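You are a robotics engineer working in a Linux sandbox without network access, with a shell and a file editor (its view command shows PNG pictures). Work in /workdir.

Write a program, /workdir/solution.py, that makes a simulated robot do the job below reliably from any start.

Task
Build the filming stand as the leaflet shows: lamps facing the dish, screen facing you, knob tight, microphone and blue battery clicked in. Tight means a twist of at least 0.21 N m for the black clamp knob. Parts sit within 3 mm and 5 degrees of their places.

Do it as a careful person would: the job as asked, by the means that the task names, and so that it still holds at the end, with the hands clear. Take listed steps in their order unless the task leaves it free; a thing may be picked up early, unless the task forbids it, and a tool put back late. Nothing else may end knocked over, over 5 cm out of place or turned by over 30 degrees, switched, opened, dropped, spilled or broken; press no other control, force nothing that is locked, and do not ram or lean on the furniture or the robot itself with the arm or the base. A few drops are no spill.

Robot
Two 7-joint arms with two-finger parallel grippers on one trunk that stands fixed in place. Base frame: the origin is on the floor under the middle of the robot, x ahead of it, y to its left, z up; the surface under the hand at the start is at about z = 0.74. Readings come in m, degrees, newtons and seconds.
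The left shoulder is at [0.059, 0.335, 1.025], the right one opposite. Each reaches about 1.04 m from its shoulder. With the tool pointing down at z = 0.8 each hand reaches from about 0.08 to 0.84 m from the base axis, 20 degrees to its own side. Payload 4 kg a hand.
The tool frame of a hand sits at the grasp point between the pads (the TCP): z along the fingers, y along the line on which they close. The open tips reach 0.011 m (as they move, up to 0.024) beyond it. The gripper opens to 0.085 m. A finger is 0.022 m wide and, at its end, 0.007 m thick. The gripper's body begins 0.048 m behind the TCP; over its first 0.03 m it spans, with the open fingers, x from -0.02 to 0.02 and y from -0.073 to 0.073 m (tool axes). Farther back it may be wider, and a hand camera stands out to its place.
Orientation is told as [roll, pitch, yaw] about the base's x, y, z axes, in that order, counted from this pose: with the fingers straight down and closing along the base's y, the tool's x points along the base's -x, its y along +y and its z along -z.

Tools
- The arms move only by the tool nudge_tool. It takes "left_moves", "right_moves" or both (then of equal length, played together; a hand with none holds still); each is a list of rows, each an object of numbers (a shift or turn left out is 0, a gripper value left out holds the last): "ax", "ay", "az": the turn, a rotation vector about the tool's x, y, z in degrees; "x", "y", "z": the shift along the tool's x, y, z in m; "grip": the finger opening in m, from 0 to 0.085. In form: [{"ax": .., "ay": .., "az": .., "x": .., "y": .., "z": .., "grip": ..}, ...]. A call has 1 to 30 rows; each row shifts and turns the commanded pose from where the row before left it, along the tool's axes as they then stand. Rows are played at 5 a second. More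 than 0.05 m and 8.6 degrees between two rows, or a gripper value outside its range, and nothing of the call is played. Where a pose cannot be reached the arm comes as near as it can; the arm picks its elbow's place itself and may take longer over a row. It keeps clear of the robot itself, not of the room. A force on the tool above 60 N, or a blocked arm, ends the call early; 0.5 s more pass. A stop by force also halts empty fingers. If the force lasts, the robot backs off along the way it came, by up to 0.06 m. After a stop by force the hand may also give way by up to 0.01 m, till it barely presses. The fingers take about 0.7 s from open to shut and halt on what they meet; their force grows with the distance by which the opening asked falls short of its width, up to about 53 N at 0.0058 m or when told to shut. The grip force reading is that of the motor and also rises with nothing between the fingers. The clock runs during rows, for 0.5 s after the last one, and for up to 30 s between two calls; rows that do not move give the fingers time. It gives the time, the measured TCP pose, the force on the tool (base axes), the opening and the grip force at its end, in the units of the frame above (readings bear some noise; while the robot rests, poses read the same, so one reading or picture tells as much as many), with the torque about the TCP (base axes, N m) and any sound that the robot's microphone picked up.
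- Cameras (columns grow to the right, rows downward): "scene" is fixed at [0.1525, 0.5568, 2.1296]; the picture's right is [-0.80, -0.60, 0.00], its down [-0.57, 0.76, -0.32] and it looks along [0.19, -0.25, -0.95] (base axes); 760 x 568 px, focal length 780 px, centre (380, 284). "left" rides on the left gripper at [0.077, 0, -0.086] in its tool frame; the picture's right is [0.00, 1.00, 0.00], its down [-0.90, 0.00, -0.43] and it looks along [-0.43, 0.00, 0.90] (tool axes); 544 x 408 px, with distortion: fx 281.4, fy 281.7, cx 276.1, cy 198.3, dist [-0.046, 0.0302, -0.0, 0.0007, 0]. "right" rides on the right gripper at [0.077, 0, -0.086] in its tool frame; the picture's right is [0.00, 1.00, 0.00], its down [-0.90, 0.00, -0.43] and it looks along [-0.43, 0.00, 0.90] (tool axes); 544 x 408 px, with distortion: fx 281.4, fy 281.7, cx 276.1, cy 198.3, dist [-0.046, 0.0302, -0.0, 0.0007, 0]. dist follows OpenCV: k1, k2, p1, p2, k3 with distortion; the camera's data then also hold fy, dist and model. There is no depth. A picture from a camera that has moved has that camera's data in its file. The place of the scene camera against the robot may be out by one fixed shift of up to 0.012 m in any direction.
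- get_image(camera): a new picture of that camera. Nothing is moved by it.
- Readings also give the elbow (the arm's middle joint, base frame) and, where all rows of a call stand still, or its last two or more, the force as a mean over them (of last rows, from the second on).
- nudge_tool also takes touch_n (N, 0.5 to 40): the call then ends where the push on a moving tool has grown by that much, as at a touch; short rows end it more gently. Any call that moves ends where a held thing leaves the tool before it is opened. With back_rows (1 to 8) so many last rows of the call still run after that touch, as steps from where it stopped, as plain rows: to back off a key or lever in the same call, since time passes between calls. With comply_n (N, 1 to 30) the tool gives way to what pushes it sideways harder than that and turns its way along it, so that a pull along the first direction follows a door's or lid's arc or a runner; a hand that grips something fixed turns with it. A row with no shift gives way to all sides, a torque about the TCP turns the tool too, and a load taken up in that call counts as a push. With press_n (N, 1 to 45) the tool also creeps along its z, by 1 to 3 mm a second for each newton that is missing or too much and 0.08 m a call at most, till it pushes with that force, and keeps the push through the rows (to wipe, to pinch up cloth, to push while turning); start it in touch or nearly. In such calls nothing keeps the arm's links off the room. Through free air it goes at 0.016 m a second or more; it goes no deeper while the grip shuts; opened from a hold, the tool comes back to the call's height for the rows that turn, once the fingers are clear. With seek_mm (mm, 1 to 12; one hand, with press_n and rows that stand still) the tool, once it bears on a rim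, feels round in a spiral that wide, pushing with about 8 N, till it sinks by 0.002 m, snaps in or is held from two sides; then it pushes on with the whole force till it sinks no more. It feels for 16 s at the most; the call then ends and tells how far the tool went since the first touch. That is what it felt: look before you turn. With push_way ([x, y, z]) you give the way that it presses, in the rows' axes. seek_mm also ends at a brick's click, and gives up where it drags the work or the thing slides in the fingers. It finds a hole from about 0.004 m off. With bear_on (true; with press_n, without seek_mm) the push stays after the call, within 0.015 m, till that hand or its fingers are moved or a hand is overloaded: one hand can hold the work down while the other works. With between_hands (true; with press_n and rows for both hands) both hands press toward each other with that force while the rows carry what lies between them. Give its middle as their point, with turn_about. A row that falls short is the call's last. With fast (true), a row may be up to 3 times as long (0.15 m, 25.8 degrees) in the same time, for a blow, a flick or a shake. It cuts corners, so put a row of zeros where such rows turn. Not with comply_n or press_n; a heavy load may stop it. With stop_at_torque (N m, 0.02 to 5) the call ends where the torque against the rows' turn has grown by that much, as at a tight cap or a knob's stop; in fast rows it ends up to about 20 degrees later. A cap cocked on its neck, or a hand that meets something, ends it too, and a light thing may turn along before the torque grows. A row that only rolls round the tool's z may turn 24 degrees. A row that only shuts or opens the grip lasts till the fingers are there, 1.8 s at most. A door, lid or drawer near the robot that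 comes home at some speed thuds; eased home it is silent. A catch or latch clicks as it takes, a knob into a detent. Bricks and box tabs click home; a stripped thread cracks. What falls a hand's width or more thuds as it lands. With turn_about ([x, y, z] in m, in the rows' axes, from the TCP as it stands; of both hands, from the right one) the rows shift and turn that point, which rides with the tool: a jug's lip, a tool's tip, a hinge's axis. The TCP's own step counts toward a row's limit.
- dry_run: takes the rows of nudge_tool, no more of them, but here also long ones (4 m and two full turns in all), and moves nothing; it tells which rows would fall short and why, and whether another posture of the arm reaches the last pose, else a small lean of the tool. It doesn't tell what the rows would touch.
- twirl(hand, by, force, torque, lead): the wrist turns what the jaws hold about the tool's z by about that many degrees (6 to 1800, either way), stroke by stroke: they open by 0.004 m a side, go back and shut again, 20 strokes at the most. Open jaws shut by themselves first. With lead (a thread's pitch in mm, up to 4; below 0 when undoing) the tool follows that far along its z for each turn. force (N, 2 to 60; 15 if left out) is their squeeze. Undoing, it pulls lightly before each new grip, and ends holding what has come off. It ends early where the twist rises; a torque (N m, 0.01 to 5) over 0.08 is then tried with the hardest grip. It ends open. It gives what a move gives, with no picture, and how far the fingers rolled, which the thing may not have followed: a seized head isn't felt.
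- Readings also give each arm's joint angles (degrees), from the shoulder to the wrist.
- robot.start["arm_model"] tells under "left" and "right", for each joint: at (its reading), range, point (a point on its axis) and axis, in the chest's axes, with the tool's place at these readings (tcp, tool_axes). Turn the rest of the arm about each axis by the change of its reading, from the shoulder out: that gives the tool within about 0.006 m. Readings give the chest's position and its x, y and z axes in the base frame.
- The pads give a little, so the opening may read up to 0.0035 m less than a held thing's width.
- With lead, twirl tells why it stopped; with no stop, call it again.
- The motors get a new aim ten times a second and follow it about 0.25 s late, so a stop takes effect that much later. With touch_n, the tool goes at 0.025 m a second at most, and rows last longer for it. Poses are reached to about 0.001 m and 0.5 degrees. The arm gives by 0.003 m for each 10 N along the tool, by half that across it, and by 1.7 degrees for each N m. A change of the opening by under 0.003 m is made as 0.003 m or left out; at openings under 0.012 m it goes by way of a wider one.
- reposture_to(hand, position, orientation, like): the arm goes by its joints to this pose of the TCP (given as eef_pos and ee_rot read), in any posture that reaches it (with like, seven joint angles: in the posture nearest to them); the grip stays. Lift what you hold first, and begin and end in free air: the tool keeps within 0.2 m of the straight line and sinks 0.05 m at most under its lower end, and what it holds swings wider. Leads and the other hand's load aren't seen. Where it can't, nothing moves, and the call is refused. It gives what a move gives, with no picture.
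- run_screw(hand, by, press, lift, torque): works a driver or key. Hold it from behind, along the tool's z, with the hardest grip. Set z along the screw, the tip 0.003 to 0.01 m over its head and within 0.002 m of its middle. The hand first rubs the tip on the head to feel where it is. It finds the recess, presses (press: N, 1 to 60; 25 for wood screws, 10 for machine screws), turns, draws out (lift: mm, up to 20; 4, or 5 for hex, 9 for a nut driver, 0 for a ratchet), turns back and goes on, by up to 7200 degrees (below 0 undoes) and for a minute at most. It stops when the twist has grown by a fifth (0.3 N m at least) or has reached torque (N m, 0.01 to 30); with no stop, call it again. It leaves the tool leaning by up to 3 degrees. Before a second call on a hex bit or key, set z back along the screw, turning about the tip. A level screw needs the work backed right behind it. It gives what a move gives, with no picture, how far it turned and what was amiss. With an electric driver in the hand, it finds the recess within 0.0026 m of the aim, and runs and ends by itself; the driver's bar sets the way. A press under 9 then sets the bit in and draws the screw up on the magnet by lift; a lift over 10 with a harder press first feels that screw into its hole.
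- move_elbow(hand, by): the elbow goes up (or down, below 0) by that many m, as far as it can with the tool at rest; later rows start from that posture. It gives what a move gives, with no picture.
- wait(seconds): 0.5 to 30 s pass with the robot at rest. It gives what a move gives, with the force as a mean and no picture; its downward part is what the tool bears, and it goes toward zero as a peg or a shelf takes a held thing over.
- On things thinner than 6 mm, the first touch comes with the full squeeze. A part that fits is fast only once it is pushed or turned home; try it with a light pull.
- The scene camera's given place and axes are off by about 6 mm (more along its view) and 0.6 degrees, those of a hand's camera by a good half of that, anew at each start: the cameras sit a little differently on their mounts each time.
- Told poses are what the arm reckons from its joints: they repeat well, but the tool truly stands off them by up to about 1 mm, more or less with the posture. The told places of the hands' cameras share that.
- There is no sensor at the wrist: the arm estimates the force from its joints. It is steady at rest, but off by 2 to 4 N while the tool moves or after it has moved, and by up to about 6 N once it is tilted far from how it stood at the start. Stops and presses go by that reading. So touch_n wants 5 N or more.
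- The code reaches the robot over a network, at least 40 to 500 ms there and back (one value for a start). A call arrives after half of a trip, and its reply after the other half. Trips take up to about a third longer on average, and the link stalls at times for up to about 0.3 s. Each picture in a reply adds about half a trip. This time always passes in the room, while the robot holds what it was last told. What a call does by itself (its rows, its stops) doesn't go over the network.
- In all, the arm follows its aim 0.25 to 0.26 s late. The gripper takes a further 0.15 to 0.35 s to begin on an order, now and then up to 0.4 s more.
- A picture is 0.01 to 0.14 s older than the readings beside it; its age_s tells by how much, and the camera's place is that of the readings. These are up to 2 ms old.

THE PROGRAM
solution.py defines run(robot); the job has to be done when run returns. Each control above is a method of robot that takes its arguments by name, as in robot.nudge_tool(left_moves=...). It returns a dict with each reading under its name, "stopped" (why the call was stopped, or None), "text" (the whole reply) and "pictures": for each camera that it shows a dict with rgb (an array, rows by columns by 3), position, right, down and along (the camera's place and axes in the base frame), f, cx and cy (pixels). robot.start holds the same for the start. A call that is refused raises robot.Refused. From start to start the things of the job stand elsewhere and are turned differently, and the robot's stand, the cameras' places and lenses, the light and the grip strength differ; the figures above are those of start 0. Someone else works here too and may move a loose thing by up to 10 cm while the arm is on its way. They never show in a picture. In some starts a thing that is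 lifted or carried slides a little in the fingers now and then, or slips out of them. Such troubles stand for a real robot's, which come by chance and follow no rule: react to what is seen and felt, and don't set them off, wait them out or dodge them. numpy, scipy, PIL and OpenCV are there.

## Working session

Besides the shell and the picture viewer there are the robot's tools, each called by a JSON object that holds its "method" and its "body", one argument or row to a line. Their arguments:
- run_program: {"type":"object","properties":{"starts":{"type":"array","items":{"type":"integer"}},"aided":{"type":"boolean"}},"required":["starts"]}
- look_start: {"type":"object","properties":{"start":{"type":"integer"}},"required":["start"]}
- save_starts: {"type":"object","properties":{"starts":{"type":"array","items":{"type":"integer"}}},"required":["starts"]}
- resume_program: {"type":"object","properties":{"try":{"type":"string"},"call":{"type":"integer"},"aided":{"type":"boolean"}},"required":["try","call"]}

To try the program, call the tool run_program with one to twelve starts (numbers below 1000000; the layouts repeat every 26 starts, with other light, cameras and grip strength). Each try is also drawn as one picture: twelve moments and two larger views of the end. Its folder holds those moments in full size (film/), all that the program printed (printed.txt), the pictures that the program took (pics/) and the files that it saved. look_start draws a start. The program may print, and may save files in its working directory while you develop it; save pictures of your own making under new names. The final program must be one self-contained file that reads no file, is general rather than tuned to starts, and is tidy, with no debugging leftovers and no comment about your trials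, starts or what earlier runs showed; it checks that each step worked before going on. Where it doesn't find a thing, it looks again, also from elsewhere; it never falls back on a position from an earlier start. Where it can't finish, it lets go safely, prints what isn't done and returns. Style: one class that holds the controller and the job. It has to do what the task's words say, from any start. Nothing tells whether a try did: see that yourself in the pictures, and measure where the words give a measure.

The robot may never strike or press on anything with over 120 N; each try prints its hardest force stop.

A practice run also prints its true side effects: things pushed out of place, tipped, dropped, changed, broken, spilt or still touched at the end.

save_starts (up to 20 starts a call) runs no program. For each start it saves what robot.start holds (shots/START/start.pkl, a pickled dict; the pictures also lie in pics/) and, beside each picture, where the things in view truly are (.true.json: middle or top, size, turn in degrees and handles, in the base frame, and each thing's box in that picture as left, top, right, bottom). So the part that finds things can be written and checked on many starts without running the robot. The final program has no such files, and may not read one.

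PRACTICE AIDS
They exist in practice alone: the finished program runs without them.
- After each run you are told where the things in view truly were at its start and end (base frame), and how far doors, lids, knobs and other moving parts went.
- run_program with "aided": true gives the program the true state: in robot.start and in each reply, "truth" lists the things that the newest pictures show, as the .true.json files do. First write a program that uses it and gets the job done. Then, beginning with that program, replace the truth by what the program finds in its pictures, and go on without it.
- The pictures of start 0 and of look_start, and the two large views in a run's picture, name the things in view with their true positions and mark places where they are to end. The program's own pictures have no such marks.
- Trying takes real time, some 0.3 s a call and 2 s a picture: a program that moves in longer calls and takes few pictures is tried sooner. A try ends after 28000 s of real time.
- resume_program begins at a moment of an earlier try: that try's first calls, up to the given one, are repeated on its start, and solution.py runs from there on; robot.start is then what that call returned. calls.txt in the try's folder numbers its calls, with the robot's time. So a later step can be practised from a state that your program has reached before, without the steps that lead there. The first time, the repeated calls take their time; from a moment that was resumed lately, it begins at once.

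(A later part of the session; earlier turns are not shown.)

View /workdir/tmp/end060a.png

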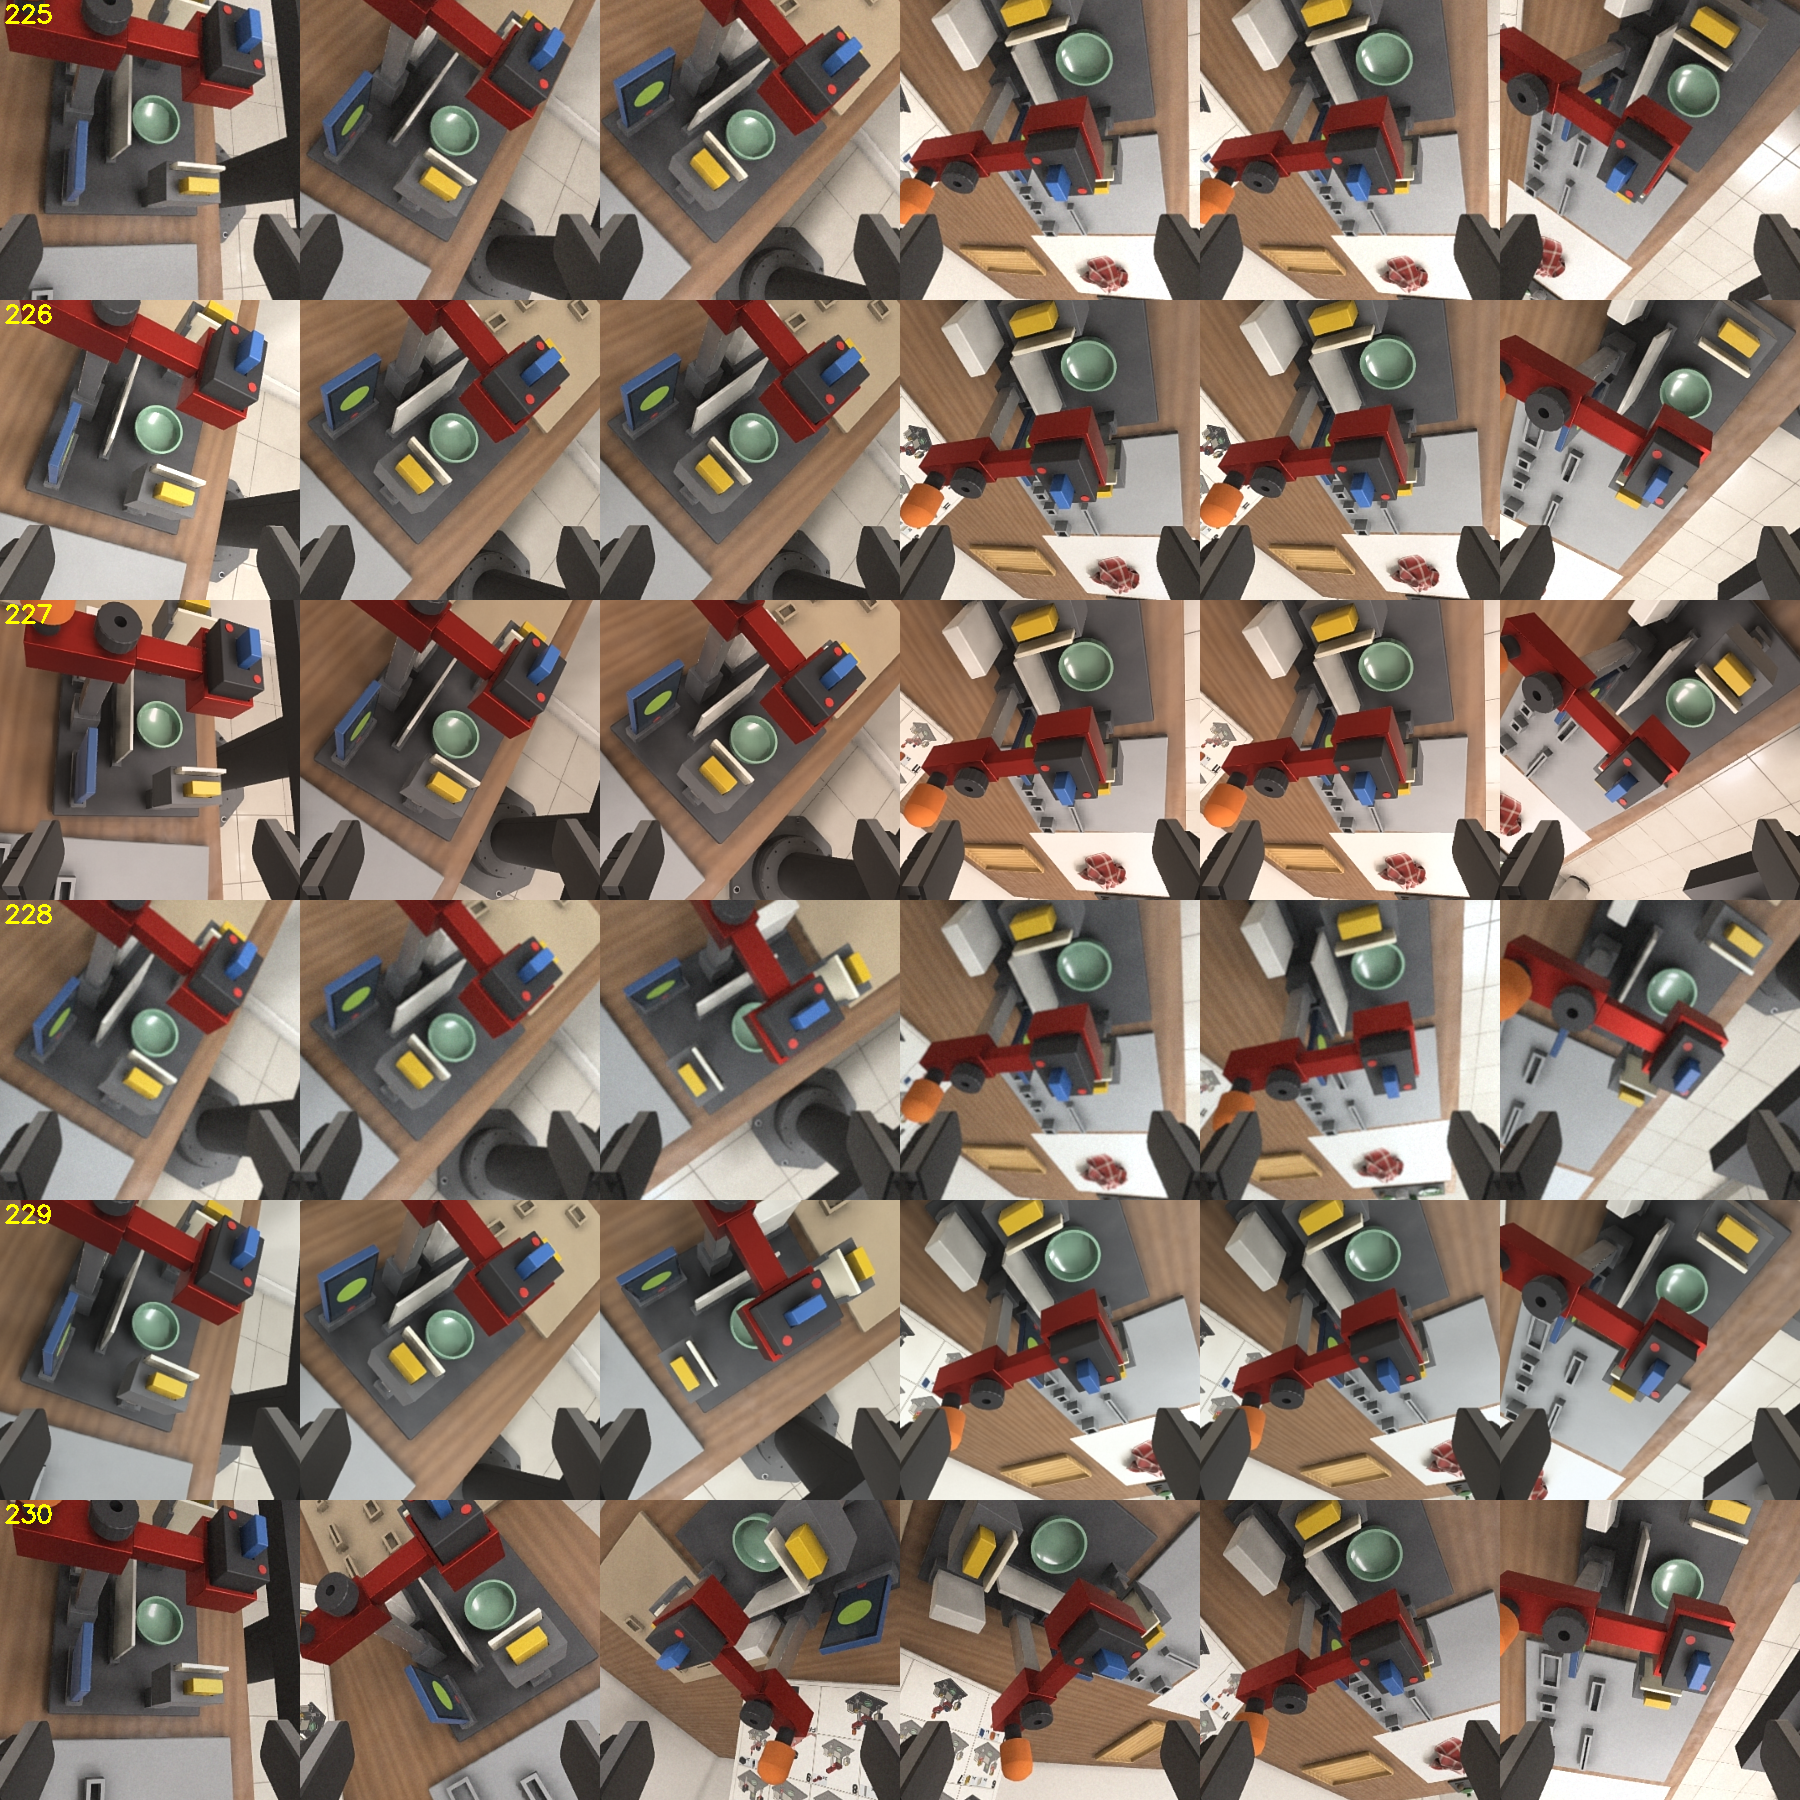

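View /workdir/tmp/end060b.png

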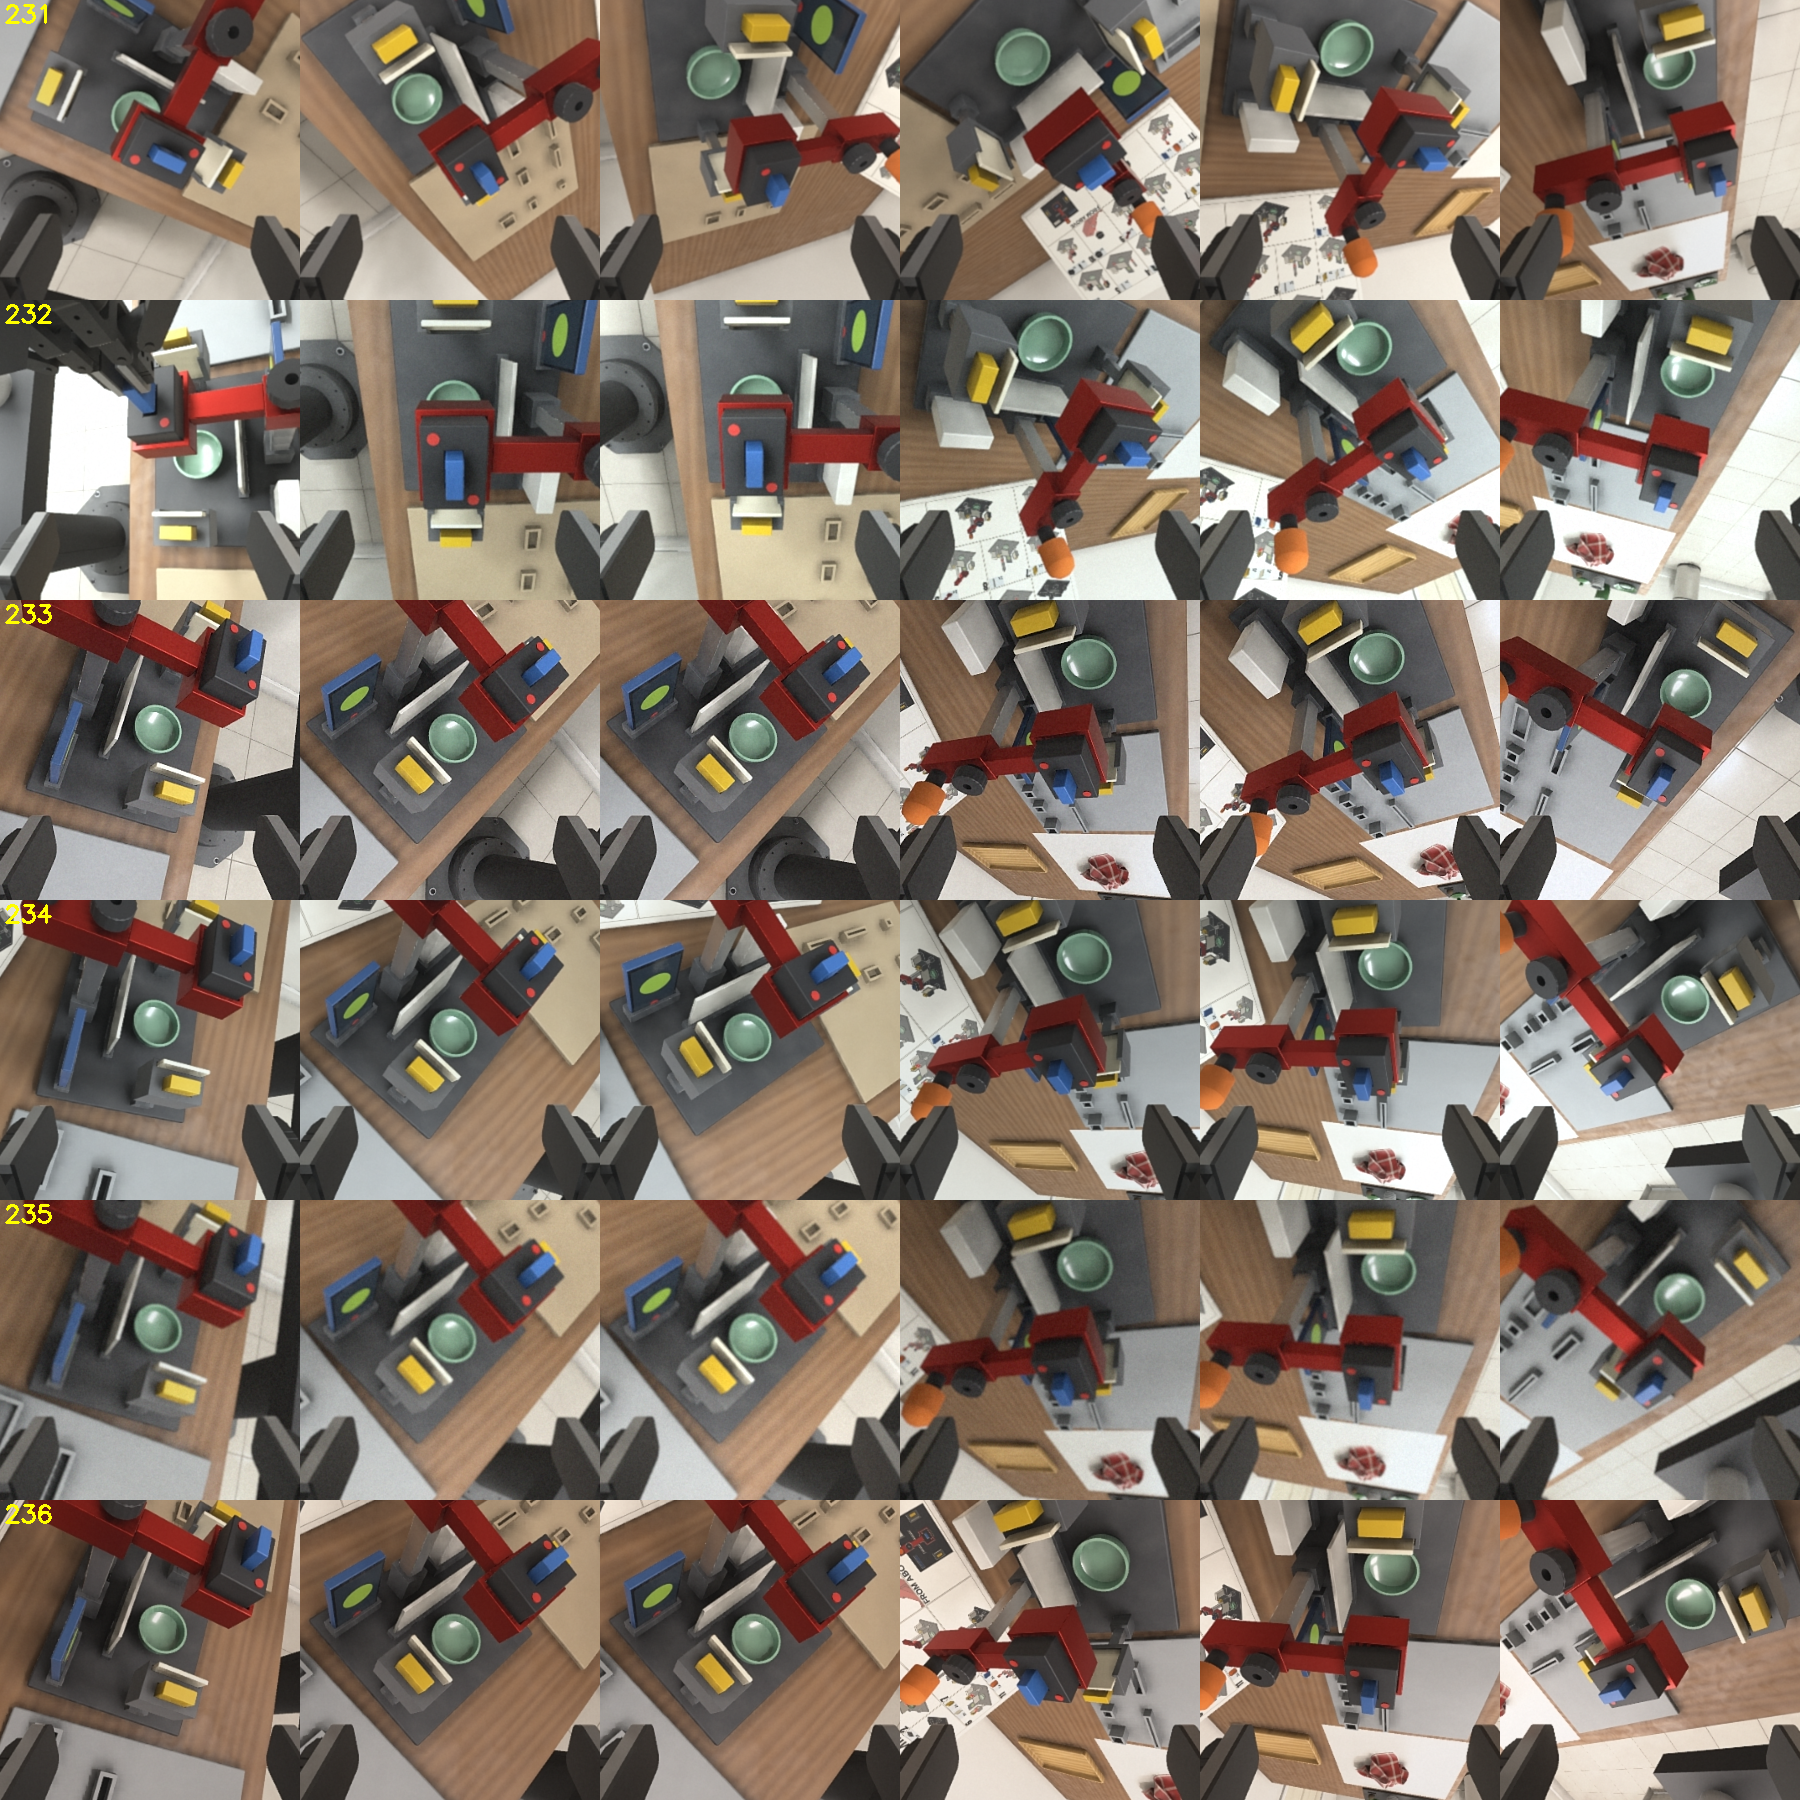

